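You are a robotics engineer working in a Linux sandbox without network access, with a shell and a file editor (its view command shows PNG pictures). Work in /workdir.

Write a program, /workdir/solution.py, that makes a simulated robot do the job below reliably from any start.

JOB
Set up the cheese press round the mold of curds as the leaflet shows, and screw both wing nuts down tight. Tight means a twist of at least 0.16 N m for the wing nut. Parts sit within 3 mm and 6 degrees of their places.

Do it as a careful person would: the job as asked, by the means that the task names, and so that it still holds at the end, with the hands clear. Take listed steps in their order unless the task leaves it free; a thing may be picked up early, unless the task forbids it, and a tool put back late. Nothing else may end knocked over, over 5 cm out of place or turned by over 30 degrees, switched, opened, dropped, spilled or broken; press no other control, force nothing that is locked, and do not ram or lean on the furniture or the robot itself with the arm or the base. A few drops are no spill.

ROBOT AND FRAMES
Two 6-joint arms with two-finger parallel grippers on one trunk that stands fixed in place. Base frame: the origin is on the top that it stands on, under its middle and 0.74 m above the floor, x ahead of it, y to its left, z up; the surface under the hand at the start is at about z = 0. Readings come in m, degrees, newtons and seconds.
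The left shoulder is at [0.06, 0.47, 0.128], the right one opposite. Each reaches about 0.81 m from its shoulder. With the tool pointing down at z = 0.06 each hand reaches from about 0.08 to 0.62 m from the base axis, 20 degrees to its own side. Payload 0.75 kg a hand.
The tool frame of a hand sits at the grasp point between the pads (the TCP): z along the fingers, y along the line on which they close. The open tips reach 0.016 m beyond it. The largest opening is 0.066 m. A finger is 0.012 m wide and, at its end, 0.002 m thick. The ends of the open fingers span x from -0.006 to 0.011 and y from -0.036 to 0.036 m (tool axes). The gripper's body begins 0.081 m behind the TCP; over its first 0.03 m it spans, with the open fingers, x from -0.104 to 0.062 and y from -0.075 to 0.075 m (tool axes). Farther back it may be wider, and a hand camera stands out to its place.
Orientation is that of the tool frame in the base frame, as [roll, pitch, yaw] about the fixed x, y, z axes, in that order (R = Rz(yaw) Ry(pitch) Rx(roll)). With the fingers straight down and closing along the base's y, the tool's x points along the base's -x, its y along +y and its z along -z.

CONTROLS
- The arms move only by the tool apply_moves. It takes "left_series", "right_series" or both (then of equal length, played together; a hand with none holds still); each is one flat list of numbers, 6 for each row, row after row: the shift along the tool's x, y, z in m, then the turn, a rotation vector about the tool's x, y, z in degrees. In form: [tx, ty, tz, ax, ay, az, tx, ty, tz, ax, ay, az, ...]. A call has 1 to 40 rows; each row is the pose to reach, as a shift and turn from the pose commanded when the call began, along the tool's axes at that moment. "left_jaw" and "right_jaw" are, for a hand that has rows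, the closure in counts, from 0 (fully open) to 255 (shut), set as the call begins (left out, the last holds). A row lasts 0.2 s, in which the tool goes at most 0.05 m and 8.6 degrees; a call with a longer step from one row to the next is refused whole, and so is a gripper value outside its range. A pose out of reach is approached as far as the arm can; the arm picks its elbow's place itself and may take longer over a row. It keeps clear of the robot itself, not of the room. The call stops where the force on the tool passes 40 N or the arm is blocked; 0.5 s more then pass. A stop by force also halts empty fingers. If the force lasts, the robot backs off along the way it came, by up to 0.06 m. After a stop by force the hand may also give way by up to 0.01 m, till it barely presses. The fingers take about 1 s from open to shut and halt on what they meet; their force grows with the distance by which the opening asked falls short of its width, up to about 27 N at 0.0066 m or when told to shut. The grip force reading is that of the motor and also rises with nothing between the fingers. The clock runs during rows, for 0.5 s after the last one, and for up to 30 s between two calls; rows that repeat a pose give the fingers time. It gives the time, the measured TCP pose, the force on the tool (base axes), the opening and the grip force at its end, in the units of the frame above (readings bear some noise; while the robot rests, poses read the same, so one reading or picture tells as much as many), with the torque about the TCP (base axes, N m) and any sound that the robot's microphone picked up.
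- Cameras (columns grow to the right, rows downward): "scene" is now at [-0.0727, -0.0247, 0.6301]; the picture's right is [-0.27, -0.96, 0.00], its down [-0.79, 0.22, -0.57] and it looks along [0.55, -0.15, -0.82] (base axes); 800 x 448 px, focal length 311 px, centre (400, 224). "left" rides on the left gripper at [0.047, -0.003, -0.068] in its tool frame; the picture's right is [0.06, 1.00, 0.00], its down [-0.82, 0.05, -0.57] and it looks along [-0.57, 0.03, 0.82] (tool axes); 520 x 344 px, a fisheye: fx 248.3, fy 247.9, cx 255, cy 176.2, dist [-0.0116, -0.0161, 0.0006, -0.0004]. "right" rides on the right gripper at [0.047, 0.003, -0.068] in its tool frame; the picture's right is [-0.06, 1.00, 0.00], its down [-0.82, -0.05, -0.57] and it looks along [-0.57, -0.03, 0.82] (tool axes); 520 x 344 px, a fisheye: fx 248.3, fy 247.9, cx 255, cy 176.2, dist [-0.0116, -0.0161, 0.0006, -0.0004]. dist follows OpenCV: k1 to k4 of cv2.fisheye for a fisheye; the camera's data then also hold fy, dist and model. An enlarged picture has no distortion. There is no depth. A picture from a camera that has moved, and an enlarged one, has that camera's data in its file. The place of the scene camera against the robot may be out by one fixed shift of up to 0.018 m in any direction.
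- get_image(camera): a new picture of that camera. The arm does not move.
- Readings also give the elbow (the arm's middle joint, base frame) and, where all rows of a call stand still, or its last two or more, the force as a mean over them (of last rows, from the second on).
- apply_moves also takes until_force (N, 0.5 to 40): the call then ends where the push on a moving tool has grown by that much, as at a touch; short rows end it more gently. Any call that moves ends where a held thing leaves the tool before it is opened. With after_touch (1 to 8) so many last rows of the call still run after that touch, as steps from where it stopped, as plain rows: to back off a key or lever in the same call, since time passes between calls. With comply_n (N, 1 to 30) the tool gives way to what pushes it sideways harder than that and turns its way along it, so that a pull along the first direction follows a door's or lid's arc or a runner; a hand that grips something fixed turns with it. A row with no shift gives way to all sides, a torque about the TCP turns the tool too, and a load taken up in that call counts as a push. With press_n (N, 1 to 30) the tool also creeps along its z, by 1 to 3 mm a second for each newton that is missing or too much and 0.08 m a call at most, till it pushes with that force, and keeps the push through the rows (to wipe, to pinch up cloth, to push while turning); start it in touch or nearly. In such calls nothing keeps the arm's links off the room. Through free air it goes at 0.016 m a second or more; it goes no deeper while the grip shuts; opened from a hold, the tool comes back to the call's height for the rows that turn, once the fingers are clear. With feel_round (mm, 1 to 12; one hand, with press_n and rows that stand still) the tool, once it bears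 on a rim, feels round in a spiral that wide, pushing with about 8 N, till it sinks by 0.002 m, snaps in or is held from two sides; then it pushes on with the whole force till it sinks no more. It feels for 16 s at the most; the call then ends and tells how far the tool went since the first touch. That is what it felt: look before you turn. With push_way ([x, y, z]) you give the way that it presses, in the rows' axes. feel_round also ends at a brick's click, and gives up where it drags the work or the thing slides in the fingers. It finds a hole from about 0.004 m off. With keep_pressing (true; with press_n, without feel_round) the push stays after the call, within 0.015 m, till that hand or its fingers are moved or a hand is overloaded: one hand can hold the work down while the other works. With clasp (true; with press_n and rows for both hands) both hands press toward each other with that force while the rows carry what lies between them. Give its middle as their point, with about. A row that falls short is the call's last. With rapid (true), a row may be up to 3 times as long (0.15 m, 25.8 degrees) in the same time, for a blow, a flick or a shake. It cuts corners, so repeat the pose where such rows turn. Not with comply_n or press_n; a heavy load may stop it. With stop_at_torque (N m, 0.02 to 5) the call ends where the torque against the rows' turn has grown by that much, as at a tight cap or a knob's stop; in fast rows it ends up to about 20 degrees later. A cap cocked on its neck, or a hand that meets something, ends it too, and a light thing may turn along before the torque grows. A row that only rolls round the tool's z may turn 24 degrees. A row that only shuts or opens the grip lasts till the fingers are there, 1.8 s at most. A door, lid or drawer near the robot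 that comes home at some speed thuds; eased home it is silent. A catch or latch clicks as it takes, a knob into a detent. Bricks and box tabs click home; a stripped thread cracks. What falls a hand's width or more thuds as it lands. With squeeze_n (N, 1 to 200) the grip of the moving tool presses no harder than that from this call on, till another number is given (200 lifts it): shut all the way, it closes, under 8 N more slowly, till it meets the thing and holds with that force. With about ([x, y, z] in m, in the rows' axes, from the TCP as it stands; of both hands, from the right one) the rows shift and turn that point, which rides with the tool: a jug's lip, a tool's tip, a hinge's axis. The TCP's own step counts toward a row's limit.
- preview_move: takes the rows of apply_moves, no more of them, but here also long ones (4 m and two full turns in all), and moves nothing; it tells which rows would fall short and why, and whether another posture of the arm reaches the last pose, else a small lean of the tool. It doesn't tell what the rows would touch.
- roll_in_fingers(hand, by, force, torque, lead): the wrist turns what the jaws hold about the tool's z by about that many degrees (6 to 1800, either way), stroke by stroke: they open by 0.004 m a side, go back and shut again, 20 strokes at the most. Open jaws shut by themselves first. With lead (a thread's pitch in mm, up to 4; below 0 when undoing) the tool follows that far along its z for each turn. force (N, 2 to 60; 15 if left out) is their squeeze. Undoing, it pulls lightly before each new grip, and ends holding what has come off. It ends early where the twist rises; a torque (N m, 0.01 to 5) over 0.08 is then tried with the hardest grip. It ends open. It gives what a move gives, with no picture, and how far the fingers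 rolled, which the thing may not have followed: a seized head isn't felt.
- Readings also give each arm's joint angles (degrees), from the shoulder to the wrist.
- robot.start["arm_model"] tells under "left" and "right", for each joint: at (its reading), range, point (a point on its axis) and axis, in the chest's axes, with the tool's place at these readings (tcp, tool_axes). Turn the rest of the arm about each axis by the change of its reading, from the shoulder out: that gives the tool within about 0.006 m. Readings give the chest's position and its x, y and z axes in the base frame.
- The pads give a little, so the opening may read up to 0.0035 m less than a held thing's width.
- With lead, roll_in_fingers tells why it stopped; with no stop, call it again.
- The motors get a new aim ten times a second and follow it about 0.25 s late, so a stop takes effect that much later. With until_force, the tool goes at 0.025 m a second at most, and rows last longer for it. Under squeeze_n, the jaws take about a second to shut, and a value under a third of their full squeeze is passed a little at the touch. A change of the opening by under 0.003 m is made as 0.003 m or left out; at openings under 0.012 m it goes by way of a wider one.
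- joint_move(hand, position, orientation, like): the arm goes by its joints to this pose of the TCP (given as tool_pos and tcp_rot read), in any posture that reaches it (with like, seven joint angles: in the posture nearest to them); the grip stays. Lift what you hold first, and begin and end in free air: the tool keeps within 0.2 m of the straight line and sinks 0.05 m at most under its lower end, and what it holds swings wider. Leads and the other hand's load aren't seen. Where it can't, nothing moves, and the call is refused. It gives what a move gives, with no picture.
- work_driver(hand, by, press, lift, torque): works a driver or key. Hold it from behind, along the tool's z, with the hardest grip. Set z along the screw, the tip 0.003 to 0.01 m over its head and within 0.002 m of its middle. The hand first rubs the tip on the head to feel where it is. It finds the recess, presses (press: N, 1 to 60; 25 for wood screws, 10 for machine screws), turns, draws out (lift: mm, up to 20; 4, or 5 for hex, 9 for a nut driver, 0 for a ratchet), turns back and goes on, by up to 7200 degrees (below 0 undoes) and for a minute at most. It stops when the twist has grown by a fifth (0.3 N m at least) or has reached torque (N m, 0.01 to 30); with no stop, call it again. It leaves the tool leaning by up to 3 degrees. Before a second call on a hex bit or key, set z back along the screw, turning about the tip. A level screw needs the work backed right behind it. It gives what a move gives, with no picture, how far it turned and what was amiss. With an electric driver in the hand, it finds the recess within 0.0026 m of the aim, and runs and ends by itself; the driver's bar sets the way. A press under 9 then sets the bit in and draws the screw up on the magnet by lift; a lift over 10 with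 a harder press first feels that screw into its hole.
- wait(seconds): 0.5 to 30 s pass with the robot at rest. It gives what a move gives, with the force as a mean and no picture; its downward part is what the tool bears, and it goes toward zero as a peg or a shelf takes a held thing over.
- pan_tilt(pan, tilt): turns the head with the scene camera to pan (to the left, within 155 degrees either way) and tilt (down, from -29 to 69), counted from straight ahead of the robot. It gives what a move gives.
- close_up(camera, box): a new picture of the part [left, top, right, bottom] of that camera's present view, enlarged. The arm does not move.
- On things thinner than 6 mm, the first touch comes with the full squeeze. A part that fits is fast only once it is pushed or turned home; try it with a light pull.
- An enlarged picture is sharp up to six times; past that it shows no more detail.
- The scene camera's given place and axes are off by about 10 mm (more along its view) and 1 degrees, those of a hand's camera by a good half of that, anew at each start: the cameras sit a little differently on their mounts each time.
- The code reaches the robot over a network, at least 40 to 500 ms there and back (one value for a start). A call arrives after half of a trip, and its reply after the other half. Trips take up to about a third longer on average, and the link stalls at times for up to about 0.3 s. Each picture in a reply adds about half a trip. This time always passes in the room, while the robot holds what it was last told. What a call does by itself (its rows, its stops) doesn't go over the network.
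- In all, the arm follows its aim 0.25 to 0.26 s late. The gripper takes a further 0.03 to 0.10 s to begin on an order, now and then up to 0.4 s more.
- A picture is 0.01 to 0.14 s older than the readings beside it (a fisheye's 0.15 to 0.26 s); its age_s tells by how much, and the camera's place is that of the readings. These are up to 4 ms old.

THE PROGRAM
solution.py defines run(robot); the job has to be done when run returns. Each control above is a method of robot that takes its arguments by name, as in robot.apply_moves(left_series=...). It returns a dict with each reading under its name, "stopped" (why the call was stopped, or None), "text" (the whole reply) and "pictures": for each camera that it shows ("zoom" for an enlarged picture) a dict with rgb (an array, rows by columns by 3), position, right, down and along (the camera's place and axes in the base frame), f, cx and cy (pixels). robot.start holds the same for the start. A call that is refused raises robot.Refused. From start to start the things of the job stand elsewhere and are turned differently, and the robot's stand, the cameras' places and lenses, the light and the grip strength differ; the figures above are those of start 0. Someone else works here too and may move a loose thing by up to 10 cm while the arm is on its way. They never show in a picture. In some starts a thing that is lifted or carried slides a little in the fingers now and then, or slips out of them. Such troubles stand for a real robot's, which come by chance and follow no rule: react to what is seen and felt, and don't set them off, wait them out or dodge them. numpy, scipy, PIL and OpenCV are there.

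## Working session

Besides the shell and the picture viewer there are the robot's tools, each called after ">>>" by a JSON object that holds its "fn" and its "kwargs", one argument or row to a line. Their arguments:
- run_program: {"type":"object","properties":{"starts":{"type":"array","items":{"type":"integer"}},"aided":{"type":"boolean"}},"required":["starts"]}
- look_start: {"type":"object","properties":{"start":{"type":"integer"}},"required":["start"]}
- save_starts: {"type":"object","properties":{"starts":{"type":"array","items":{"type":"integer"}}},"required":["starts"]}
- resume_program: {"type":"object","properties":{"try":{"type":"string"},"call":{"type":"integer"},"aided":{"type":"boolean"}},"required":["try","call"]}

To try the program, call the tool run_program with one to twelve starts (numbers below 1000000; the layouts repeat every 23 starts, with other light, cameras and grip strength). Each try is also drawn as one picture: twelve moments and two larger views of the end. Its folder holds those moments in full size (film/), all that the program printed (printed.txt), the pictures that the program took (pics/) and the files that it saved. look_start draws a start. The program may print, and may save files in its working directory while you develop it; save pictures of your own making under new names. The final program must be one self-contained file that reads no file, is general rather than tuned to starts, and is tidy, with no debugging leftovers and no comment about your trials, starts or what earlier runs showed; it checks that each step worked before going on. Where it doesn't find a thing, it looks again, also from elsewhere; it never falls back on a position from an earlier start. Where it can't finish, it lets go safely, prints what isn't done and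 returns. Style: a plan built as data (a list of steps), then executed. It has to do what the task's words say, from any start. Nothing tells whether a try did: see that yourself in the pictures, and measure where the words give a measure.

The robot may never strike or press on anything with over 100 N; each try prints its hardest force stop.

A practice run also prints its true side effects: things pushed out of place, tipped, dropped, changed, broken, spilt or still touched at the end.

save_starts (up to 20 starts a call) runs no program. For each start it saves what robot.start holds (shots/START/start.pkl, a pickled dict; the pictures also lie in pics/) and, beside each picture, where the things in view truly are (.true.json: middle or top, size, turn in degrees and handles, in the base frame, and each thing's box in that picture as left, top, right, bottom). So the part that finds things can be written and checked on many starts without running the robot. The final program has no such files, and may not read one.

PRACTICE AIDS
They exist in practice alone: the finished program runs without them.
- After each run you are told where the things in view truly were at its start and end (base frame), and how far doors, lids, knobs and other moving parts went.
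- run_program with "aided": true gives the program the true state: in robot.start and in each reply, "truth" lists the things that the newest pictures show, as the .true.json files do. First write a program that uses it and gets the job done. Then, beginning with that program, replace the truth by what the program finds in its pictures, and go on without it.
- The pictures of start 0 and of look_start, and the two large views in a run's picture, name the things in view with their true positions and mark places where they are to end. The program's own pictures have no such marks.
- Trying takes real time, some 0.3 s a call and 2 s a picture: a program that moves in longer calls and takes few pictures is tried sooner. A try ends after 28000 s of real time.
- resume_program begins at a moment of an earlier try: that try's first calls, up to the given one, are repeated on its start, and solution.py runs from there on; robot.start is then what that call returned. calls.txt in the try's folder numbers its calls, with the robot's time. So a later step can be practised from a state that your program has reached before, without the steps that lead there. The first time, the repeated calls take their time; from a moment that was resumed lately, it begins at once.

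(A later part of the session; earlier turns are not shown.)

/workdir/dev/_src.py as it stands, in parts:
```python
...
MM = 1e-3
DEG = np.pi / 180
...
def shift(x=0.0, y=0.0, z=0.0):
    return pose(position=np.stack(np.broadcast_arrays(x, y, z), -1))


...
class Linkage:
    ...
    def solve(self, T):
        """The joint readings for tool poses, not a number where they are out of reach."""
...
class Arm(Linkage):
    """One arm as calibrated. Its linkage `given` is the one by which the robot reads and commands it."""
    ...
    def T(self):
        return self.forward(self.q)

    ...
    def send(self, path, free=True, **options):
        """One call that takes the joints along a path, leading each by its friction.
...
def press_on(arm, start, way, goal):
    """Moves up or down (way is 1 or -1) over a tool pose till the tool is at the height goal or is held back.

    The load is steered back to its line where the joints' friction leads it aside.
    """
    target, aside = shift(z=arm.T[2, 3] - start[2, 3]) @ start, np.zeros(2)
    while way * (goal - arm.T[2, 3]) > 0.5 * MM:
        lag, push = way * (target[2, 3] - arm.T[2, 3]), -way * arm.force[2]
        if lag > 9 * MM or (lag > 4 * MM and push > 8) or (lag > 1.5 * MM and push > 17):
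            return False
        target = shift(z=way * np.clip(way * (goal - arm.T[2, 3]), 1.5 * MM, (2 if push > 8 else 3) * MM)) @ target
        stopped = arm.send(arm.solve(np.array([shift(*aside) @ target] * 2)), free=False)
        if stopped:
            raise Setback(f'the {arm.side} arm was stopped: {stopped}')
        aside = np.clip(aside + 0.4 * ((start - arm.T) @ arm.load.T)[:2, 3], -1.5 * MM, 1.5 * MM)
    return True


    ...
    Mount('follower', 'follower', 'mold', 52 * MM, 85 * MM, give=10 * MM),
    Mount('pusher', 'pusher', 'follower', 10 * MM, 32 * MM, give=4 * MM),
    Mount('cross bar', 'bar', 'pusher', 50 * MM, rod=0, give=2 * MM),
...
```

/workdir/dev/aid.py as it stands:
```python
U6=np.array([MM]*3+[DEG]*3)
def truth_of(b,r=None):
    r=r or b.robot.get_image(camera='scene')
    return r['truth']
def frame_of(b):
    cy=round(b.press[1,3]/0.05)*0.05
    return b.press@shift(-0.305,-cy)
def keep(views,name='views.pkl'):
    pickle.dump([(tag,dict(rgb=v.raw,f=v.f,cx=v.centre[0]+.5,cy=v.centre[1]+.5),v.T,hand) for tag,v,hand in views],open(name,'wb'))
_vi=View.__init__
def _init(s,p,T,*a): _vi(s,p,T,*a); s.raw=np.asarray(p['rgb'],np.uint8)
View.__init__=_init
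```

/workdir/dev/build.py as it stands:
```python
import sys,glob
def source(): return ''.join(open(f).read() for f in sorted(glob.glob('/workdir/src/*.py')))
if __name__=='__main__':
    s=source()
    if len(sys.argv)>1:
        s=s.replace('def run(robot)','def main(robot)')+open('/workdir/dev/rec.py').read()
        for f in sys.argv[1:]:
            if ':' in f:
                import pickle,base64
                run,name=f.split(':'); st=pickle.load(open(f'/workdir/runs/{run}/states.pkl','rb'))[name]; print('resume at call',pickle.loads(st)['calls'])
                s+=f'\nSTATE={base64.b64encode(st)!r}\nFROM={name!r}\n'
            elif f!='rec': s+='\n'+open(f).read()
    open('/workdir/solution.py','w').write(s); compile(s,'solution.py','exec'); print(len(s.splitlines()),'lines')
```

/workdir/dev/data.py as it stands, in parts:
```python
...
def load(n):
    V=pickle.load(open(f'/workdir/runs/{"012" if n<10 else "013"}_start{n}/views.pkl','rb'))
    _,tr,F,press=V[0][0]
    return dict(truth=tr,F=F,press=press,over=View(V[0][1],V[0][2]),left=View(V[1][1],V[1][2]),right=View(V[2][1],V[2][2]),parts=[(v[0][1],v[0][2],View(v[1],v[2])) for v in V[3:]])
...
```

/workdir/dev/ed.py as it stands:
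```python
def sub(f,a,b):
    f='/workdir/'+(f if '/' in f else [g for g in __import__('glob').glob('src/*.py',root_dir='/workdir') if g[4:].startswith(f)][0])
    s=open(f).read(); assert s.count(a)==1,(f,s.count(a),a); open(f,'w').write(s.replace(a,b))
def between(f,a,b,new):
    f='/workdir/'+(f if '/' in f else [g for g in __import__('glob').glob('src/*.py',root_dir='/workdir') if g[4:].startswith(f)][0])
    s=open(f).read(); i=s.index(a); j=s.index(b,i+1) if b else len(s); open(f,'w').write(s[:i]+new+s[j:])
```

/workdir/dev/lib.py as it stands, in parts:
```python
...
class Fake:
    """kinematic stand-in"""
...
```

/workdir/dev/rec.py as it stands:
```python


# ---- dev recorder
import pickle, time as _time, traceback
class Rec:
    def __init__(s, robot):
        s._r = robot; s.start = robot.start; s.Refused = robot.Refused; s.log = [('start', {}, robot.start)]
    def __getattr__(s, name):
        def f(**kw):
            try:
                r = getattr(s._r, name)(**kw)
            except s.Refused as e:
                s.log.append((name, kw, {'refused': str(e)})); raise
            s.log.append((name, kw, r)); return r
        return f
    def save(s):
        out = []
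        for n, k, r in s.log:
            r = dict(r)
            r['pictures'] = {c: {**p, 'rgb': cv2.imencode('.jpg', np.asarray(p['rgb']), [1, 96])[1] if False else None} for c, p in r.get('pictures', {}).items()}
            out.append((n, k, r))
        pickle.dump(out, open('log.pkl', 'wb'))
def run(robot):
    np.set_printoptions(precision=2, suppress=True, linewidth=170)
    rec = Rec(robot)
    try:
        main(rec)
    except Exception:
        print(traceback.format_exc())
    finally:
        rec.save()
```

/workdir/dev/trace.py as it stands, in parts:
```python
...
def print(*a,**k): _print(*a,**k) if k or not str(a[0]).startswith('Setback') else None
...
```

```bash
cd /workdir/dev; cat > t63.py <<'E'
from data import *
import sys
run,a,b=sys.argv[1],int(sys.argv[2]),int(sys.argv[3])
L=pickle.load(open(f'/workdir/runs/{run}/log.pkl','rb'))
arm=Arm(Fake(0),'right')
prev=None
for i in range(a,b):
    n,k,r=L[i]
    if n=='apply_moves' and 'right_series' in k:
        s=np.array(k['right_series']).reshape(-1,6)
        arm.readings=r; q=arm.q
        tr=[t['centre'] for t in r.get('truth') or [] if sys.argv[4] in t['name']]
        print(i,len(s),(s[-1]*[1e3,1e3,1e3,1,1,1]).round(1),np.array(r['right_tool_pos'])*1e3,r['right_ft_force'],'dq',None if prev is None else ((q-prev)/DEG).round(2),tr)
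        prev=q
E
python3 t63.py 036_start56 188 205 pusher; echo; python3 t63.py 036_start56 146 164 follower; echo; python3 t63.py 036_start62 273 290 pusher
```

```text
189 3 [-0.7  1.1 11.5 -0.3 -0.7 -0. ] [301.9   2.9 171.4] [4.3, 8.5, 2.1] dq None [[0.306, -0.001, 0.159]]
190 2 [ 0.7  0.4  1.7 -0.1  0.  -0.1] [301.8   3.2 171.2] [4.1, 6.9, 1.7] dq [ 0.03 -0.05  0.13 -0.02 -0.17  0.03] [[0.306, -0.001, 0.159]]
191 2 [ 0.2  0.7 17.1  1.7 -0.4 -0. ] [301.    3.9 165.3] [1.9, 2.2, 1.8] dq [ 0.14 -0.01  1.14 -0.07 -1.01 -0.1 ] [[0.305, 0.0, 0.153]]
192 2 [ 0.8  1.2 -5.7 -0.4  0.3  0.2] [300.8   3.8 168.3] [-4.5, -8.7, -3.1] dq [ 0.01  0.16 -0.87  0.02  0.8   0.02] [[0.305, 0.0, 0.156]]
193 2 [-0.5 -2.2 -9.2 -1.3  0.4  0.1] [300.4   4.2 166.2] [5.7, 11.4, 2.4] dq [ 0.01 -0.41  1.13  0.12 -1.06  0.01] [[0.305, 0.0, 0.154]]
194 2 [-1.6  0.7 20.2  1.8 -0.5  0.2] [300.8   4.  160. ] [-2.3, -3.4, -0.3] dq [-0.07  0.12  0.98  0.06 -0.81  0.2 ] [[0.305, 0.0, 0.148]]
195 2 [-0.8  0.2  3.  -0.  -0.2 -0.2] [301.1   3.8 158.3] [0.5, 1.4, 2.5] dq [-0.   -0.04  0.39 -0.1  -0.33  0.08] [[0.306, 0.0, 0.146]]
196 2 [ 0.   0.   2.9 -0.   0.   0. ] [301.2   3.7 152.8] [1.3, 2.2, 2.5] dq [ 0.    0.09  0.89 -0.05 -0.76 -0.03] [[0.305, 0.0, 0.141]]
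197 2 [  0.5  -0.6 -14.1  -1.8   0.5  -0. ] [301.4   3.5 153.2] [3.6, 9.3, 1.5] dq [-0.   -0.32  0.5  -0.07 -0.46 -0.01] [[0.306, 0.0, 0.141]]
198 2 [ 0.5 -0.1 20.2  1.8 -0.2  0.1] [300.    3.7 146.1] [2.2, 2.1, 1.3] dq [ 0.02 -0.12  1.57  0.34 -1.33 -0.01] [[0.305, 0.0, 0.134]]
199 2 [-0.4  2.2 -1.7 -0.6 -0.1 -0. ] [301.1   3.3 145.7] [-2.2, -5.3, -1.9] dq [-0.01  0.01  0.05 -0.32 -0.09  0.08] [[0.306, 0.0, 0.134]]
200 2 [ 1.2  1.2  3.  -0.3  0.3  0. ] [301.6   4.6 143. ] [-5.4, -8.4, -1.3] dq [-0.03  0.45 -0.27  0.12 -0.1  -0.03] [[0.306, 0.001, 0.131]]
201 2 [-0.2 -3.5 -9.5 -0.9  0.2 -0. ] [300.5   4.1 141.1] [5.6, 11.4, 2.1] dq [ 0.02 -0.52  1.29  0.15 -1.   -0.29] [[0.305, 0.0, 0.129]]
202 2 [-0.4  3.1 14.9  0.9 -0.4  0.1] [301.9   5.6 139.6] [0.3, 0.2, 2.2] dq [-0.03 -0.14  0.55 -0.07 -1.11 -0.04] [[0.306, 0.002, 0.127]]
203 2 [-0.2 -2.2  1.5  0.4 -0.1  0.1] [302.    5.5 139.3] [-2.4, -3.3, -0.5] dq [ 0.02  0.01  0.04 -0.1  -0.02  0.02] [[0.306, 0.002, 0.127]]
204 1 [ 0.4  1.4 -1.8 -0.7  0.2 -0.1] [302.    5.5 139.2] [-2.5, -4.6, -0.8] dq [ 0.   -0.    0.02  0.   -0.02 -0.  ] [[0.306, 0.002, 0.127]]

147 2 [-1.1 -0.8  9.  -0.2  0.4 -0. ] [303.1   3.4 160.7] [7.0, 11.4, 2.3] dq None [[0.306, 0.0, 0.144]]
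148 2 [ 0.1 -0.2  2.8  0.2 -0.4 -0.2] [303.7   3.1 159. ] [5.8, 11.8, 2.0] dq [ 0.01 -0.04  0.39 -0.22 -0.34 -0.23] [[0.306, 0.0, 0.142]]
149 2 [ 1.5  0.6  3.  -0.2  0.3  0. ] [302.1   3.7 155.6] [5.7, 12.0, 2.3] dq [ 0.2  -0.06  0.75 -0.05 -0.6  -0.03] [[0.305, 0.0, 0.139]]
150 2 [-1.4 -0.8  2.9 -0.  -0.   0.2] [302.1   3.7 155.7] [4.9, 8.6, 1.9] dq [-0.02 -0.09  0.15  0.05 -0.14 -0.02] [[0.305, 0.0, 0.139]]
151 2 [-0.3 -0.2  3.  -0.  -0.   0.1] [302.    3.5 152.1] [6.2, 9.9, 1.8] dq [ 0.02 -0.06  0.79 -0.05 -0.65  0.08] [[0.305, 0.0, 0.135]]
152 2 [-0.3 -0.1  3.  -0.  -0.  -0.1] [303.3   3.8 150.3] [3.8, 9.6, 2.3] dq [-0.09  0.09  0.19 -0.04 -0.41 -0.11] [[0.306, 0.0, 0.133]]
153 2 [ 0.2 -0.3  3.  -0.   0.   0. ] [303.2   3.4 145.9] [5.6, 9.7, 1.8] dq [-0.03 -0.05  0.93  0.04 -0.74 -0.06] [[0.306, 0.0, 0.129]]
154 2 [ 0.1 -0.1  3.  -0.   0.   0.2] [303.3   3.5 141.3] [5.6, 10.3, 0.7] dq [-0.   -0.03  0.93 -0.01 -0.91  0.26] [[0.306, 0.0, 0.124]]
155 2 [ 0.3 -0.1  3.   0.   0.  -0.2] [303.2   3.5 138.4] [5.8, 11.2, 2.0] dq [-0.02  0.    0.55  0.09 -0.51  0.06] [[0.306, 0.0, 0.121]]
156 2 [ 1.1  0.3  3.1  0.   0.  -0.1] [302.8   2.9 135.8] [4.9, 9.0, 0.1] dq [ 0.04 -0.03  0.55 -0.09 -0.33 -0.18] [[0.305, 0.0, 0.119]]
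157 2 [-0.   0.1  3.  -0.  -0.   0. ] [302.9   3.4 134.8] [4.7, 9.6, 1.2] dq [ 0.01 -0.08  0.34  0.   -0.48 -0.1 ] [[0.306, 0.0, 0.118]]
158 2 [ 0.  -0.1  3.   0.  -0.   0.2] [302.8   2.8 129.3] [5.2, 11.2, 1.4] dq [-0.02  0.05  0.96 -0.   -0.79  0.04] [[0.305, 0.0, 0.113]]
159 2 [-0.   0.2  3.  -0.  -0.   0. ] [302.5   3.4 127.8] [4.2, 8.5, 0.5] dq [ 0.02 -0.06  0.4   0.09 -0.52  0.01] [[0.305, 0.0, 0.111]]
160 2 [-0.2 -0.1  3.  -0.  -0.   0. ] [302.4   3.6 125.4] [5.4, 8.6, 2.0] dq [ 0.05  0.    0.45 -0.09 -0.5   0.03] [[0.305, 0.0, 0.108]]
161 2 [-0.2 -0.2  3.   0.  -0.   0. ] [302.8   4.4 122.8] [4.9, 9.0, 1.8] dq [-0.02 -0.03  0.56  0.05 -0.84 -0.05] [[0.305, 0.001, 0.106]]
162 2 [-0.  -0.6  3.   0.  -0.   0. ] [302.6   4.2 122.6] [5.4, 9.8, 3.0] dq [-0.01 -0.36  0.69  0.05 -0.63 -0.03] [[0.305, 0.001, 0.106]]
163 2 [-0.3 -1.8 18.7  1.5  0.8  0.1] [302.    4.1 121.6] [2.1, 2.2, 12.6] dq [ 0.09 -0.34  0.79 -0.09 -0.72  0.06] [[0.305, 0.001, 0.105]]

274 3 [-1.9  1.9 24.4  0.6 -1.6  0.2] [307.5 -57.5 162.2] [0.5, -0.9, 2.7] dq None [[0.304, -0.049, 0.151]]
275 2 [-1.3  1.2  0.5  0.   0.2  0.2] [307.4 -57.5 160.7] [0.6, 1.1, 2.4] dq [ 0.04  0.06  0.19 -0.08 -0.19  0.02] [[0.304, -0.049, 0.149]]
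276 2 [  0.7  -1.  -12.5  -1.2   1.   -0.1] [307.9 -58.3 158.3] [4.1, 7.2, -1.3] dq [-0.14 -0.09  0.6   0.1  -0.55 -0.22] [[0.304, -0.05, 0.147]]
277 2 [ 2.5  2.2 -5.8 -0.6  0.5  0. ] [309.  -57.1 163.6] [-1.4, 0.7, -2.9] dq [-0.06 -0.17 -0.73  0.07  0.32  0.13] [[0.305, -0.049, 0.152]]
278 2 [-4.7 -1.9 18.5  2.1 -1.6  0.3] [308.1 -58.2 160.8] [0.8, 0.3, 1.9] dq [ 0.01  0.11  0.34  0.    0.05 -0.04] [[0.304, -0.05, 0.15]]
279 2 [ 0.2  1.   2.8 -0.2  0.2 -0. ] [308.1 -58.2 157.4] [-0.7, -0.3, 1.6] dq [-0.02  0.21  0.31  0.04 -0.31  0.01] [[0.304, -0.05, 0.146]]
280 2 [-0.3  0.3  2.1 -0.1  0.1 -0. ] [308.6 -58.  153.4] [1.7, 2.4, 2.0] dq [ 0.01 -0.05  0.84 -0.08 -1.09 -0.09] [[0.305, -0.05, 0.142]]
281 2 [-0.5  0.1  3.9  0.1 -0.1  0. ] [308.3 -58.3 150. ] [2.9, 1.2, 1.0] dq [-0.02  0.05  0.58  0.07 -0.54 -0.11] [[0.305, -0.05, 0.139]]
282 2 [ 1.   1.5  0.8 -0.3  0.3 -0.1] [308.5 -58.2 148.7] [-1.3, -1.2, 0.4] dq [ 0.02  0.11  0.06 -0.08 -0.12  0.01] [[0.305, -0.05, 0.138]]
283 2 [-1.7 -1.2  5.2  0.3 -0.3  0.1] [308.8 -58.1 144.5] [0.0, 0.8, 1.3] dq [-0.04 -0.04  0.89  0.07 -1.11 -0.17] [[0.305, -0.05, 0.133]]
284 2 [ 0.7  0.8  0.3 -0.2  0.1 -0.1] [309.  -57.9 142.6] [-2.1, -3.2, -0.7] dq [ 0.01  0.31 -0.14 -0.04  0.11  0.  ] [[0.305, -0.05, 0.131]]
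285 2 [-1.4 -1.   5.1  0.1 -0.1  0.1] [309.1 -57.8 139.5] [1.6, 1.8, 2.4] dq [ 0.01 -0.04  0.67 -0.02 -0.84 -0.07] [[0.306, -0.05, 0.128]]
286 2 [-0.4 -0.2  3.6  0.1 -0.   0. ] [308.5 -58.3 135.4] [0.4, 0.7, 5.1] dq [-0.03 -0.02  0.84  0.16 -0.8  -0.07] [[0.305, -0.05, 0.124]]
287 2 [ 2.4  0.3  1.1 -0.3  0.2 -0.3] [308.5 -58.2 135.4] [-2.7, -5.8, 2.3] dq [ 0.01  0.02 -0.03 -0.    0.01  0.01] [[0.305, -0.05, 0.124]]
288 2 [-1.7 -1.2  5.1  0.3 -0.2  0.1] [309.3 -56.7 134.8] [1.5, 1.1, 13.0] dq [ 0.02 -0.1   0.29  0.03 -0.85  0.07] [[0.306, -0.048, 0.124]]
289 1 [ 0.5  0.6 -3.9 -0.4  0.3  0.2] [309.3 -56.5 134.9] [1.5, 1.6, 8.1] dq [-0.02 -0.01  0.01  0.08 -0.05 -0.04] [[0.306, -0.048, 0.124]]
```

```bash
cd /workdir/dev; cat > t64.py <<'E'
import pickle,glob,sys,re,numpy as np,collections
np.set_printoptions(precision=1,suppress=True,linewidth=200)
D=collections.defaultdict(list); P=('drip pan','cheese mold','follower disc','pusher block','cross bar')
for run in sys.argv[1:]:
  for d in sorted(glob.glob(f'/workdir/runs/{run}_*')):
    tr=open(d+'/trace.txt').read()
    if 'STEP tightening the left' not in tr or d.endswith('035_start29'): continue
    L=pickle.load(open(d+'/log.pkl','rb'))
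    steps={int(a):b for a,b in re.findall(r'\[(\d+)\] STEP (.*) t ',tr)}
    last={}; S=[]
    for i,(n,k,r) in enumerate(L):
        for t in r.get('truth') or []: last[t['name']]=np.array(t['centre'])
        if i in steps: S.append((steps[i],dict(last)))
    c=np.array([0.305,round(last['drip pan'][1]/0.05)*0.05])
    for name,st in S:
        for p in P:
            e=(st[p][:2]-c)*1e3 if p in st else np.array([99,99])
            if abs(e).max()<8: D[name,p].append(e)
names=list(dict.fromkeys(n for n,p in D))
for n in names:
    print(f'before {n:32s}',*[f"{p.split()[0][:4]} {np.mean(D[n,p],0)}±{np.std(D[n,p],0)}" for p in P if len(D[n,p])>5])
E
python3 t64.py 035 036
```

```text
before mold                             drip [ 0.2 -0.2]±[0.5 0.6]
before follower                         drip [ 0.2 -0.2]±[0.5 0.6] chee [ 0.2 -0.1]±[0.6 0.7]
before pusher                           drip [ 0.2 -0.1]±[0.5 0.7] chee [0.2 0.1]±[0.5 0.6] foll [0.4 0.5]±[0.5 0.7]
before cross bar                        drip [0.2 0. ]±[0.4 0.6] chee [0.3 0.5]±[0.6 0.6] foll [0.5 0.5]±[0.5 0.7] push [0.6 0.7]±[0.6 0.9]
before right collar                     drip [0.3 0. ]±[0.4 0.6] chee [0.4 0.5]±[0.6 0.6] foll [0.8 0.9]±[0.5 0.8] push [0.8 1.1]±[0.6 0.9] cros [0.1 0.4]±[0.5 0.6]
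before left collar                      drip [0.3 0. ]±[0.4 0.6] chee [0.4 0.5]±[0.6 0.6] foll [0.8 0.9]±[0.5 0.8] push [0.9 1.1]±[0.6 0.9] cros [0.2 0.3]±[0.4 0.7]
before right wing nut                   drip [0.3 0. ]±[0.4 0.6] chee [0.4 0.5]±[0.6 0.6] foll [0.8 0.8]±[0.5 0.7] push [0.9 0.9]±[0.6 0.9] cros [0.1 0. ]±[0.3 0.7]
before left wing nut                    drip [0.3 0. ]±[0.5 0.6] chee [0.4 0.5]±[0.6 0.6] foll [0.8 0.8]±[0.6 0.7] push [0.9 0.9]±[0.7 0.8] cros [ 0.1 -0. ]±[0.5 0.7]
before running the left wing nut down   drip [0.4 0. ]±[0.5 0.6] chee [0.4 0.5]±[0.6 0.6] foll [0.8 0.7]±[0.6 0.7] push [0.8 1. ]±[0.7 0.9] cros [0.1 0. ]±[0.5 0.7]
before tightening the right wing nut    drip [0.4 0. ]±[0.5 0.6] chee [0.4 0.5]±[0.6 0.6] foll [0.8 0.7]±[0.6 0.7] push [0.8 1. ]±[0.7 0.9] cros [0.1 0.1]±[0.5 0.7]
before tightening the left wing nut     drip [0.4 0. ]±[0.5 0.6] chee [0.4 0.5]±[0.6 0.6] foll [0.8 0.8]±[0.6 0.7] push [0.8 1. ]±[0.7 0.9] cros [0.1 0.1]±[0.5 0.7]
before clearing the hands               drip [0.4 0. ]±[0.5 0.6] chee [0.4 0.5]±[0.6 0.6] foll [0.8 0.8]±[0.6 0.7] push [0.8 1. ]±[0.7 1. ] cros [0.1 0.1]±[0.5 0.7]
```

```bash
cd /workdir/dev; python3 t64.py 035 | sed -n '2,5p;$p'; echo; python3 t64.py 036| sed -n '2,5p;$p'; for r in 035 036; do for f in ../runs/${r}_*/trace.txt; do sed -n '/STEP follower/,/STEP pusher/p' $f | grep -E "lowered|seen" | tail -2 | sed -E 's/.*-> \[ *[-0-9.]+ +[-0-9.]+ +([0-9.]+) *\].*left ([-0-9.]+) \[(.*)\] err.*/felt \1 F \3/; s/.*seen follower ([0-9.]+) \[ *[-0-9.]+ +[-0-9.]+ +([0-9.]+) *\].*/seen \2 sup \1/' | tr '\n' ' '; echo; done; done
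```

```text
before follower                         drip [ 0.1 -0.3]±[0.3 0.6] chee [ 0.1 -0.2]±[0.5 0.7]
before pusher                           drip [ 0.1 -0.2]±[0.3 0.6] chee [0.  0.2]±[0.4 0.7] foll [0.3 0.5]±[0.5 0.7]
before cross bar                        drip [ 0.1 -0.1]±[0.3 0.5] chee [0.1 0.7]±[0.5 0.5] foll [0.5 0.3]±[0.5 0.6] push [0.4 0.4]±[0.5 0.8]
before right collar                     drip [ 0.1 -0.1]±[0.3 0.5] chee [0.2 0.7]±[0.6 0.5] foll [0.6 0.7]±[0.5 0.8] push [0.6 0.9]±[0.5 0.8] cros [0.  0.3]±[0.4 0.6]
before clearing the hands               drip [ 0.4 -0.1]±[0.5 0.5] chee [0.3 0.7]±[0.6 0.5] foll [0.7 0.5]±[0.6 0.7] push [0.7 0.7]±[0.6 0.8] cros [ 0.  -0.1]±[0.4 0.7]

before follower                         drip [ 0.3 -0.1]±[0.6 0.6] chee [ 0.3 -0.1]±[0.6 0.6]
before pusher                           drip [0.3 0. ]±[0.6 0.7] chee [0.3 0. ]±[0.5 0.4] foll [0.5 0.4]±[0.5 0.6]
before cross bar                        drip [0.3 0.1]±[0.5 0.6] chee [0.5 0.3]±[0.5 0.6] foll [0.6 0.7]±[0.5 0.7] push [0.8 1. ]±[0.6 0.9]
before right collar                     drip [0.4 0.2]±[0.5 0.6] chee [0.6 0.3]±[0.5 0.6] foll [0.9 1. ]±[0.5 0.7] push [1.  1.2]±[0.7 0.9] cros [0.3 0.4]±[0.4 0.6]
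before clearing the hands               drip [0.4 0.2]±[0.5 0.6] chee [0.4 0.4]±[0.5 0.6] foll [0.8 1. ]±[0.6 0.6] push [0.8 1.2]±[0.7 1.1] cros [0.2 0.2]±[0.6 0.7]
felt 88.7 F 0.3, -0.2, 15.4 seen 105.17 sup 0.76 
felt 88.2 F -0.8, -0.3, 11.3 seen 104.91 sup 0.85 
felt 88.4 F -0.8, -1.7, 9.4 seen 104.08 sup 0.80 
felt 87.9 F -0.2, 0.7, 9.4 seen 103.91 sup 0.81 
felt 88.5 F 0.9, 1.6, 8.3 seen 108.36 sup 0.76 
felt 87.8 F 1.7, 1.2, 13.0 seen 104.29 sup 0.76 
felt 87.5 F 0.7, 1.3, 13.8 seen 105.02 sup 0.83 
felt 88.5 F 2.4, 6.0, 14.3 seen 104.63 sup 0.79 
felt 88.1 F 0.4, 0.7, 12.6 seen 105.38 sup 0.80 
felt 89.6 F 2.7, 5.1, 12.5 seen 105.54 sup 0.80 
felt 88.6 F 0.8, 1.0, 12.5 seen 104.62 sup 0.87 
felt 87.9 F 2.8, 3.6, 14.5 seen 105.75 sup 0.87 
felt 87.8 F 2.1, 2.9, 13.1 seen 104.86 sup 0.80 
felt 87.7 F 0.5, -0.1, 12.8 seen 105.15 sup 0.82 
felt 88. F 0.3, -0.6, 12.6 seen 104.65 sup 0.75 
felt 88.3 F 0.2, 2.1, 8.3 seen 105.69 sup 0.86 
felt 87.9 F 2.3, 5.1, 12.2 seen 104.86 sup 0.79 
felt 88.3 F -0.6, 0.8, 14.0 seen 104.95 sup 0.83 
felt 88.1 F 0.8, 2.8, 13.2 seen 105.44 sup 0.83 
felt 87.5 F 2.1, 2.2, 12.6 seen 111.92 sup 0.73 
felt 87.6 F 2.6, 3.0, 14.3 seen 106.82 sup 0.85 
felt 87.6 F 1.3, 0.8, 13.9 seen 104.8 sup 0.83 
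felt 88. F -1.7, -2.9, 11.1 seen 104.85 sup 0.84 
felt 88.2 F 0.3, -0.1, 14.1 seen 104.42 sup 0.81 
```

```bash
cd /workdir/dev; cat > /tmp/e.py <<'E'
from ed import *
sub('i_','''    The load is steered back to its line where the joints' friction leads it aside.
''','''    The load is steered back to its line where the joints' friction leads it aside. The wrist keeps
    pace with the height reached, so that it does not swing the load outward when the arm is held back.
''')
sub('i_','''        target = shift(z=way * np.clip(way * (goal - arm.T[2, 3]), 1.5 * MM, (2 if push > 8 else 3) * MM)) @ target
        stopped = arm.send(arm.solve(np.array([shift(*aside) @ target] * 2)), free=False)
''','''        target = shift(z=way * np.clip(way * (goal - arm.T[2, 3]), 1.5 * MM, (2 if push > 8 else 3) * MM)) @ target
        leading, pacing = arm.solve(shift(*aside, np.array([0, -way * lag])) @ target)
        stopped = arm.send(np.array([[*leading[:3], *pacing[3:]]] * 2), free=False)
''')
sub('k_',"give=4 * MM","give=8 * MM")
E
PYTHONPATH=. python3 /tmp/e.py; echo "LAST='right collar'" > last.py; cd ..; python3 dev/build.py dev/aid.py dev/trace.py dev/last.py
```

```text
2082 lines
```

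>>> {"fn": "run_program", "kwargs": {
  "starts": [56,62,58,55,47,50,53,57,59,60,61,64],
  "aided": true
}}

```text
start 56: the program ran to its end; ended at 597 s after 304 calls; force stops 0; side effects: none; picture: runs/037_start56/film.png
truly, at the start (base frame, m): drip pan middle [0.19, 0.308, 0.021], turned 154.0 degrees; cheese mold middle [0.363, 0.296, 0.053], turned -109.0 degrees; follower disc middle [0.427, -0.255, 0.026], turned -171.0 degrees; pusher block middle [0.396, -0.435, 0.035], turned -23.0 degrees; cross bar middle [0.461, -0.369, 0.02], turned 0.0 degrees; thrust collar middle [0.242, -0.35, 0.017], turned 15.0 degrees; thrust collar middle [0.146, -0.203, 0.007], turned 47.0 degrees; wing nut middle [0.174, -0.313, 0.009], turned 92.0 degrees; wing nut middle [0.174, -0.385, 0.009], turned -137.0 degrees; blue cutting board middle [0.354, 0.329, 0.005], turned -90.0 degrees; blue peg board middle [0.354, -0.322, 0.009], turned -88.0 degrees
truly, at the end (base frame, m): drip pan middle [0.305, -0.001, 0.044], turned 101.0 degrees; cheese mold middle [0.304, 0.0, 0.079], turned -164.0 degrees; follower disc middle [0.304, -0.001, 0.105], turned -135.0 degrees; pusher block middle [0.303, -0.001, 0.124], turned 33.0 degrees; cross bar middle [0.305, 0.0, 0.159], turned 90.0 degrees; thrust collar middle [0.305, -0.101, 0.176], turned 40.0 degrees; thrust collar middle [0.146, -0.203, 0.007], turned 47.0 degrees; wing nut middle [0.174, -0.313, 0.009], turned 92.0 degrees; wing nut middle [0.174, -0.385, 0.009], turned -137.0 degrees; blue cutting board middle [0.354, 0.329, 0.005], turned -90.0 degrees; blue peg board middle [0.354, -0.322, 0.009], turned -88.0 degrees
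The press is set up and tight.
cpu 119

start 62: the program ran to its end; ended at 944 s after 426 calls; force stops 0; side effects: none; picture: runs/037_start62/film.png
truly, at the start (base frame, m): drip pan middle [0.222, 0.315, 0.021], turned -141.0 degrees; cheese mold middle [0.458, 0.291, 0.053], turned 171.0 degrees; follower disc middle [0.34, -0.29, 0.026], turned -90.0 degrees; pusher block middle [0.556, -0.398, 0.021], turned -81.0 degrees; cross bar middle [0.349, -0.497, 0.02], turned -94.0 degrees; thrust collar middle [0.191, -0.296, 0.017], turned -67.0 degrees; thrust collar middle [0.153, -0.254, 0.007], turned -61.0 degrees; wing nut middle [0.25, -0.434, 0.019], turned -78.0 degrees; wing nut middle [0.167, -0.383, 0.009], turned 117.0 degrees; blue peg board middle [0.355, -0.355, 0.009], turned -90.0 degrees; blue cutting board middle [0.347, 0.276, 0.005], turned -82.0 degrees
truly, at the end (base frame, m): drip pan middle [0.305, -0.05, 0.044], turned 156.0 degrees; cheese mold middle [0.305, -0.05, 0.079], turned 114.0 degrees; follower disc middle [0.305, -0.049, 0.105], turned -67.0 degrees; pusher block middle [0.304, -0.049, 0.124], turned 18.0 degrees; cross bar middle [0.304, -0.051, 0.159], turned -90.0 degrees; thrust collar middle [0.191, -0.296, 0.017], turned -67.0 degrees; thrust collar middle [0.305, -0.15, 0.176], turned -76.0 degrees; wing nut middle [0.251, -0.437, 0.019], turned -78.0 degrees; wing nut middle [0.167, -0.383, 0.009], turned 117.0 degrees; blue peg board middle [0.355, -0.355, 0.009], turned -90.0 degrees; blue cutting board middle [0.347, 0.276, 0.005], turned -82.0 degrees
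The press is set up and tight.
cpu 210

start 58: the program ran to its end; ended at 709 s after 391 calls; force stops 0; side effects: none; picture: runs/037_start58/film.png
truly, at the start (base frame, m): drip pan middle [0.214, 0.316, 0.021], turned 141.0 degrees; cheese mold middle [0.468, 0.365, 0.053], turned 21.0 degrees; follower disc middle [0.307, -0.393, 0.026], turned -87.0 degrees; pusher block middle [0.329, -0.279, 0.035], turned -54.0 degrees; cross bar middle [0.431, -0.383, 0.02], turned 70.0 degrees; thrust collar middle [0.29, -0.105, 0.012], turned -125.0 degrees; thrust collar middle [0.177, -0.403, 0.007], turned -29.0 degrees; wing nut middle [0.14, -0.335, 0.009], turned 86.0 degrees; wing nut middle [0.222, -0.163, 0.019], turned -43.0 degrees; blue cutting board middle [0.347, 0.347, 0.005], turned -89.0 degrees; blue peg board middle [0.355, -0.255, 0.009], turned -90.0 degrees
truly, at the end (base frame, m): drip pan middle [0.305, 0.05, 0.044], turned 158.0 degrees; cheese mold middle [0.305, 0.05, 0.079], turned -22.0 degrees; follower disc middle [0.305, 0.051, 0.105], turned -4.0 degrees; pusher block middle [0.305, 0.051, 0.124], turned 15.0 degrees; cross bar middle [0.305, 0.05, 0.159], turned 90.0 degrees; thrust collar middle [0.289, -0.105, 0.012], turned -124.0 degrees; thrust collar middle [0.306, -0.05, 0.176], turned 87.0 degrees; wing nut middle [0.14, -0.335, 0.009], turned 86.0 degrees; wing nut middle [0.222, -0.163, 0.019], turned -43.0 degrees; blue cutting board middle [0.347, 0.347, 0.005], turned -89.0 degrees; blue peg board middle [0.355, -0.255, 0.009], turned -90.0 degrees
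The press is set up and tight.
cpu 168

start 55: the program ran to its end; ended at 681 s after 308 calls; force stops 0; side effects: none; picture: runs/037_start55/film.png
truly, at the start (base frame, m): drip pan middle [0.195, 0.253, 0.021], turned 85.0 degrees; cheese mold middle [0.411, 0.219, 0.053], turned -65.0 degrees; follower disc middle [0.356, -0.385, 0.026], turned -118.0 degrees; pusher block middle [0.518, -0.31, 0.035], turned -156.0 degrees; cross bar middle [0.455, -0.355, 0.02], turned -90.0 degrees; thrust collar middle [0.148, -0.336, 0.007], turned -166.0 degrees; thrust collar middle [0.195, -0.196, 0.01], turned -179.0 degrees; wing nut middle [0.249, -0.343, 0.019], turned 51.0 degrees; wing nut middle [0.196, -0.376, 0.019], turned 109.0 degrees; blue peg board middle [0.355, -0.355, 0.009], turned -90.0 degrees; blue cutting board middle [0.32, 0.274, 0.005], turned -80.0 degrees; cheese press base middle [0.305, -0.05, 0.095], turned -90.0 degrees
truly, at the end (base frame, m): drip pan middle [0.305, -0.05, 0.044], turned 74.0 degrees; cheese mold middle [0.305, -0.049, 0.079], turned -89.0 degrees; follower disc middle [0.306, -0.049, 0.105], turned -67.0 degrees; pusher block middle [0.307, -0.049, 0.124], turned -93.0 degrees; cross bar middle [0.305, -0.049, 0.159], turned -90.0 degrees; thrust collar middle [0.305, -0.151, 0.176], turned -159.0 degrees; thrust collar middle [0.195, -0.196, 0.01], turned -179.0 degrees; wing nut middle [0.247, -0.345, 0.019], turned 51.0 degrees; wing nut middle [0.197, -0.379, 0.019], turned 109.0 degrees; blue peg board middle [0.355, -0.355, 0.009], turned -90.0 degrees; blue cutting board middle [0.32, 0.274, 0.005], turned -80.0 degrees
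The press is set up and tight.
cpu 108

start 47: the program ran to its end; ended at 700 s after 363 calls; force stops 0; side effects: none; picture: runs/037_start47/film.png
truly, at the start (base frame, m): drip pan middle [0.24, 0.305, 0.021], turned -57.0 degrees; cheese mold middle [0.414, 0.319, 0.053], turned -171.0 degrees; follower disc middle [0.333, -0.329, 0.026], turned 0.0 degrees; pusher block middle [0.308, -0.492, 0.035], turned -75.0 degrees; cross bar middle [0.453, -0.395, 0.02], turned 103.0 degrees; thrust collar middle [0.205, -0.224, 0.017], turned 9.0 degrees; thrust collar middle [0.16, -0.369, 0.007], turned -20.0 degrees; wing nut middle [0.215, -0.349, 0.019], turned 166.0 degrees; wing nut middle [0.225, -0.482, 0.019], turned -23.0 degrees; blue cutting board middle [0.341, 0.292, 0.005], turned -93.0 degrees; blue peg board middle [0.358, -0.363, 0.009], turned -91.0 degrees
truly, at the end (base frame, m): drip pan middle [0.306, -0.05, 0.044], turned -127.0 degrees; cheese mold middle [0.305, -0.05, 0.079], turned 97.0 degrees; follower disc middle [0.305, -0.049, 0.105], turned 24.0 degrees; pusher block middle [0.306, -0.049, 0.124], turned -12.0 degrees; cross bar middle [0.304, -0.05, 0.159], turned 90.0 degrees; thrust collar middle [0.205, -0.224, 0.017], turned 9.0 degrees; thrust collar middle [0.305, -0.15, 0.176], turned 7.0 degrees; wing nut middle [0.218, -0.35, 0.019], turned 166.0 degrees; wing nut middle [0.228, -0.483, 0.019], turned -23.0 degrees; blue peg board middle [0.358, -0.363, 0.009], turned -91.0 degrees; blue cutting board middle [0.341, 0.293, 0.005], turned -93.0 degrees
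The press is set up and tight.
cpu 148

start 50: the program ran to its end; ended at 674 s after 328 calls; force stops 0; side effects: none; picture: runs/037_start50/film.png
truly, at the start (base frame, m): drip pan middle [0.183, 0.321, 0.021], turned 6.0 degrees; cheese mold middle [0.473, 0.351, 0.053], turned 65.0 degrees; follower disc middle [0.358, -0.229, 0.026], turned 158.0 degrees; pusher block middle [0.396, -0.43, 0.035], turned 18.0 degrees; cross bar middle [0.455, -0.305, 0.02], turned -90.0 degrees; thrust collar middle [0.251, -0.257, 0.017], turned 81.0 degrees; thrust collar middle [0.17, -0.269, 0.007], turned 28.0 degrees; wing nut middle [0.223, -0.354, 0.019], turned -161.0 degrees; wing nut middle [0.248, -0.44, 0.019], turned -141.0 degrees; blue peg board middle [0.355, -0.305, 0.009], turned -90.0 degrees; blue cutting board middle [0.321, 0.346, 0.005], turned -100.0 degrees
truly, at the end (base frame, m): drip pan middle [0.306, 0.001, 0.044], turned 53.0 degrees; cheese mold middle [0.306, 0.001, 0.079], turned 10.0 degrees; follower disc middle [0.305, 0.0, 0.105], turned 175.0 degrees; pusher block middle [0.305, 0.0, 0.124], turned 90.0 degrees; cross bar middle [0.304, 0.0, 0.159], turned -90.0 degrees; thrust collar middle [0.305, -0.099, 0.176], turned 93.0 degrees; thrust collar middle [0.17, -0.269, 0.007], turned 28.0 degrees; wing nut middle [0.223, -0.354, 0.019], turned -161.0 degrees; wing nut middle [0.248, -0.44, 0.019], turned -141.0 degrees; blue cutting board middle [0.321, 0.346, 0.005], turned -100.0 degrees; blue peg board middle [0.355, -0.305, 0.009], turned -90.0 degrees
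The press is set up and tight.
cpu 176

start 53: the program ran to its end; ended at 608 s after 314 calls; force stops 0; side effects: none; picture: runs/037_start53/film.png
truly, at the start (base frame, m): drip pan middle [0.24, 0.402, 0.021], turned -7.0 degrees; cheese mold middle [0.409, 0.419, 0.053], turned -47.0 degrees; follower disc middle [0.311, -0.199, 0.026], turned 162.0 degrees; pusher block middle [0.41, -0.358, 0.035], turned -136.0 degrees; cross bar middle [0.469, -0.179, 0.02], turned 102.0 degrees; thrust collar middle [0.226, -0.218, 0.017], turned 85.0 degrees; thrust collar middle [0.277, -0.303, 0.017], turned 36.0 degrees; wing nut middle [0.207, -0.382, 0.019], turned -79.0 degrees; wing nut middle [0.163, -0.313, 0.009], turned 32.0 degrees; cheese press base middle [0.305, 0.05, 0.095], turned -90.0 degrees; blue peg board middle [0.355, -0.255, 0.009], turned -90.0 degrees; cheese press leaflet middle [0.644, 0.055, 0.133], turned -90.0 degrees; blue cutting board middle [0.332, 0.373, 0.005], turned -96.0 degrees
truly, at the end (base frame, m): drip pan middle [0.305, 0.049, 0.044], turned -78.0 degrees; cheese mold middle [0.305, 0.05, 0.079], turned -93.0 degrees; follower disc middle [0.305, 0.051, 0.105], turned -164.0 degrees; pusher block middle [0.306, 0.05, 0.124], turned -60.0 degrees; cross bar middle [0.305, 0.05, 0.159], turned 90.0 degrees; thrust collar middle [0.226, -0.218, 0.017], turned 85.0 degrees; thrust collar middle [0.305, -0.051, 0.176], turned 61.0 degrees; wing nut middle [0.208, -0.386, 0.018], turned -79.0 degrees; wing nut middle [0.163, -0.313, 0.009], turned 32.0 degrees; blue cutting board middle [0.332, 0.373, 0.005], turned -96.0 degrees; blue peg board middle [0.355, -0.255, 0.009], turned -90.0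 degrees
The press is set up and tight.
cpu 132

start 57: the program ran to its end; ended at 555 s after 292 calls; force stops 0; side effects: none; picture: runs/037_start57/film.png
truly, at the start (base frame, m): drip pan middle [0.227, 0.39, 0.021], turned -124.0 degrees; cheese mold middle [0.402, 0.334, 0.053], turned -84.0 degrees; follower disc middle [0.34, -0.24, 0.026], turned -90.0 degrees; pusher block middle [0.366, -0.418, 0.035], turned 78.0 degrees; cross bar middle [0.48, -0.269, 0.02], turned 108.0 degrees; thrust collar middle [0.209, -0.171, 0.017], turned -170.0 degrees; thrust collar middle [0.229, -0.381, 0.017], turned 79.0 degrees; wing nut middle [0.177, -0.301, 0.011], turned 70.0 degrees; wing nut middle [0.15, -0.236, 0.009], turned -15.0 degrees; cheese press base middle [0.305, 0.0, 0.095], turned -90.0 degrees; blue peg board middle [0.355, -0.305, 0.009], turned -90.0 degrees; cheese press leaflet middle [0.645, 0.0, 0.133], turned -90.0 degrees; blue cutting board middle [0.347, 0.349, 0.005], turned -84.0 degrees
truly, at the end (base frame, m): drip pan middle [0.304, 0.0, 0.044], turned 165.0 degrees; cheese mold middle [0.305, 0.001, 0.079], turned -143.0 degrees; follower disc middle [0.304, 0.0, 0.105], turned -62.0 degrees; pusher block middle [0.304, 0.0, 0.124], turned 110.0 degrees; cross bar middle [0.304, -0.001, 0.159], turned 90.0 degrees; thrust collar middle [0.209, -0.171, 0.017], turned -170.0 degrees; thrust collar middle [0.305, -0.1, 0.176], turned 108.0 degrees; wing nut middle [0.177, -0.301, 0.011], turned 70.0 degrees; wing nut middle [0.15, -0.236, 0.009], turned -15.0 degrees; blue cutting board middle [0.347, 0.349, 0.005], turned -84.0 degrees; blue peg board middle [0.355, -0.305, 0.009], turned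 -90.0 degrees
The press is set up and tight.
cpu 117

start 59: the program ran to its end; ended at 817 s after 360 calls; force stops 0; side effects: none; picture: runs/037_start59/film.png
truly, at the start (base frame, m): drip pan middle [0.243, 0.184, 0.021], turned -101.0 degrees; cheese mold middle [0.452, 0.307, 0.053], turned 84.0 degrees; follower disc middle [0.34, -0.29, 0.026], turned -90.0 degrees; pusher block middle [0.367, -0.378, 0.035], turned -139.0 degrees; cross bar middle [0.506, -0.293, 0.02], turned 94.0 degrees; thrust collar middle [0.284, -0.437, 0.017], turned 57.0 degrees; thrust collar middle [0.16, -0.243, 0.007], turned 60.0 degrees; wing nut middle [0.177, -0.322, 0.009], turned 89.0 degrees; wing nut middle [0.231, -0.412, 0.019], turned 81.0 degrees; blue peg board middle [0.355, -0.355, 0.009], turned -90.0 degrees; blue cutting board middle [0.31, 0.254, 0.005], turned -89.0 degrees
truly, at the end (base frame, m): drip pan middle [0.305, -0.05, 0.044], turned -102.0 degrees; cheese mold middle [0.305, -0.05, 0.079], turned 13.0 degrees; follower disc middle [0.305, -0.05, 0.105], turned -68.0 degrees; pusher block middle [0.304, -0.05, 0.124], turned -98.0 degrees; cross bar middle [0.305, -0.051, 0.159], turned 90.0 degrees; thrust collar middle [0.305, -0.149, 0.176], turned 96.0 degrees; thrust collar middle [0.16, -0.243, 0.007], turned 60.0 degrees; wing nut middle [0.175, -0.322, 0.009], turned 96.0 degrees; wing nut middle [0.229, -0.411, 0.019], turned 82.0 degrees; blue peg board middle [0.353, -0.355, 0.009], turned -90.0 degrees; blue cutting board middle [0.31, 0.254, 0.005], turned -89.0 degrees
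The press is set up and tight.
cpu 140

start 60: the program ran to its end; ended at 558 s after 312 calls; force stops 0; side effects: none; picture: runs/037_start60/film.png
truly, at the start (base frame, m): drip pan middle [0.236, 0.284, 0.021], turned -74.0 degrees; cheese mold middle [0.443, 0.247, 0.053], turned -33.0 degrees; follower disc middle [0.312, -0.251, 0.026], turned -59.0 degrees; pusher block middle [0.387, -0.421, 0.035], turned 3.0 degrees; cross bar middle [0.455, -0.355, 0.02], turned -90.0 degrees; thrust collar middle [0.293, -0.4, 0.017], turned 89.0 degrees; thrust collar middle [0.196, -0.354, 0.017], turned -155.0 degrees; wing nut middle [0.179, -0.262, 0.01], turned -103.0 degrees; wing nut middle [0.224, -0.508, 0.009], turned 28.0 degrees; blue cutting board middle [0.308, 0.249, 0.005], turned -96.0 degrees; blue peg board middle [0.355, -0.355, 0.009], turned -90.0 degrees
truly, at the end (base frame, m): drip pan middle [0.306, -0.051, 0.044], turned -134.0 degrees; cheese mold middle [0.305, -0.05, 0.079], turned -66.0 degrees; follower disc middle [0.305, -0.051, 0.105], turned -28.0 degrees; pusher block middle [0.304, -0.051, 0.124], turned 34.0 degrees; cross bar middle [0.304, -0.051, 0.159], turned -90.0 degrees; thrust collar middle [0.305, -0.15, 0.176], turned 124.0 degrees; thrust collar middle [0.196, -0.354, 0.017], turned -155.0 degrees; wing nut middle [0.179, -0.262, 0.01], turned -103.0 degrees; wing nut middle [0.224, -0.508, 0.009], turned 28.0 degrees; blue peg board middle [0.355, -0.355, 0.009], turned -90.0 degrees; blue cutting board middle [0.308, 0.249, 0.005], turned -96.0 degrees
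The press is set up and tight.
cpu 116

start 61: the program ran to its end; ended at 779 s after 383 calls; force stops 0; side effects: none; picture: runs/037_start61/film.png
truly, at the start (base frame, m): drip pan middle [0.21, 0.279, 0.021], turned 83.0 degrees; cheese mold middle [0.407, 0.313, 0.053], turned 72.0 degrees; follower disc middle [0.334, -0.277, 0.026], turned -108.0 degrees; pusher block middle [0.399, -0.418, 0.035], turned -121.0 degrees; cross bar middle [0.455, -0.303, 0.02], turned -86.0 degrees; thrust collar middle [0.149, -0.237, 0.007], turned -165.0 degrees; thrust collar middle [0.212, -0.431, 0.017], turned -4.0 degrees; wing nut middle [0.243, -0.309, 0.019], turned -90.0 degrees; wing nut middle [0.283, -0.402, 0.019], turned -86.0 degrees; cheese press base middle [0.305, 0.0, 0.095], turned -90.0 degrees; blue peg board middle [0.355, -0.309, 0.009], turned -86.0 degrees; cheese press leaflet middle [0.645, 0.0, 0.133], turned -90.0 degrees; blue cutting board middle [0.366, 0.35, 0.005], turned -89.0 degrees
truly, at the end (base frame, m): drip pan middle [0.304, 0.0, 0.044], turned 30.0 degrees; cheese mold middle [0.305, 0.0, 0.079], turned 19.0 degrees; follower disc middle [0.306, 0.0, 0.105], turned -64.0 degrees; pusher block middle [0.305, 0.0, 0.124], turned -64.0 degrees; cross bar middle [0.304, 0.0, 0.159], turned -90.0 degrees; thrust collar middle [0.305, -0.099, 0.176], turned -173.0 degrees; thrust collar middle [0.212, -0.431, 0.017], turned -4.0 degrees; wing nut middle [0.243, -0.309, 0.019], turned -90.0 degrees; wing nut middle [0.283, -0.399, 0.019], turned -86.0 degrees; blue cutting board middle [0.366, 0.35, 0.005], turned -89.0 degrees; blue peg board middle [0.355, -0.309, 0.009], turned -86.0 degrees
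The press is set up and tight.
cpu 161

start 64: the program ran to its end; ended at 547 s after 310 calls; force stops 0; side effects: none; picture: runs/037_start64/film.png
truly, at the start (base frame, m): drip pan middle [0.184, 0.299, 0.021], turned -59.0 degrees; cheese mold middle [0.457, 0.395, 0.053], turned 65.0 degrees; follower disc middle [0.343, -0.216, 0.026], turned -105.0 degrees; pusher block middle [0.355, -0.338, 0.035], turned -119.0 degrees; cross bar middle [0.433, -0.235, 0.02], turned -91.0 degrees; thrust collar middle [0.254, -0.241, 0.017], turned -73.0 degrees; thrust collar middle [0.216, -0.32, 0.017], turned 165.0 degrees; wing nut middle [0.156, -0.302, 0.009], turned 116.0 degrees; wing nut middle [0.215, -0.393, 0.011], turned 180.0 degrees; blue cutting board middle [0.345, 0.353, 0.005], turned -88.0 degrees; blue peg board middle [0.333, -0.234, 0.009], turned -91.0 degrees
truly, at the end (base frame, m): drip pan middle [0.306, 0.051, 0.044], turned -89.0 degrees; cheese mold middle [0.305, 0.05, 0.079], turned 23.0 degrees; follower disc middle [0.305, 0.05, 0.105], turned -67.0 degrees; pusher block middle [0.305, 0.049, 0.124], turned -64.0 degrees; cross bar middle [0.304, 0.049, 0.159], turned -90.0 degrees; thrust collar middle [0.254, -0.241, 0.017], turned -73.0 degrees; thrust collar middle [0.305, -0.05, 0.176], turned -174.0 degrees; wing nut middle [0.156, -0.302, 0.009], turned 116.0 degrees; wing nut middle [0.215, -0.393, 0.011], turned 180.0 degrees; blue cutting board middle [0.345, 0.353, 0.005], turned -88.0 degrees; blue peg board middle [0.333, -0.234, 0.009], turned -91.0 degrees
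The press is set up and tight.
cpu 109
```

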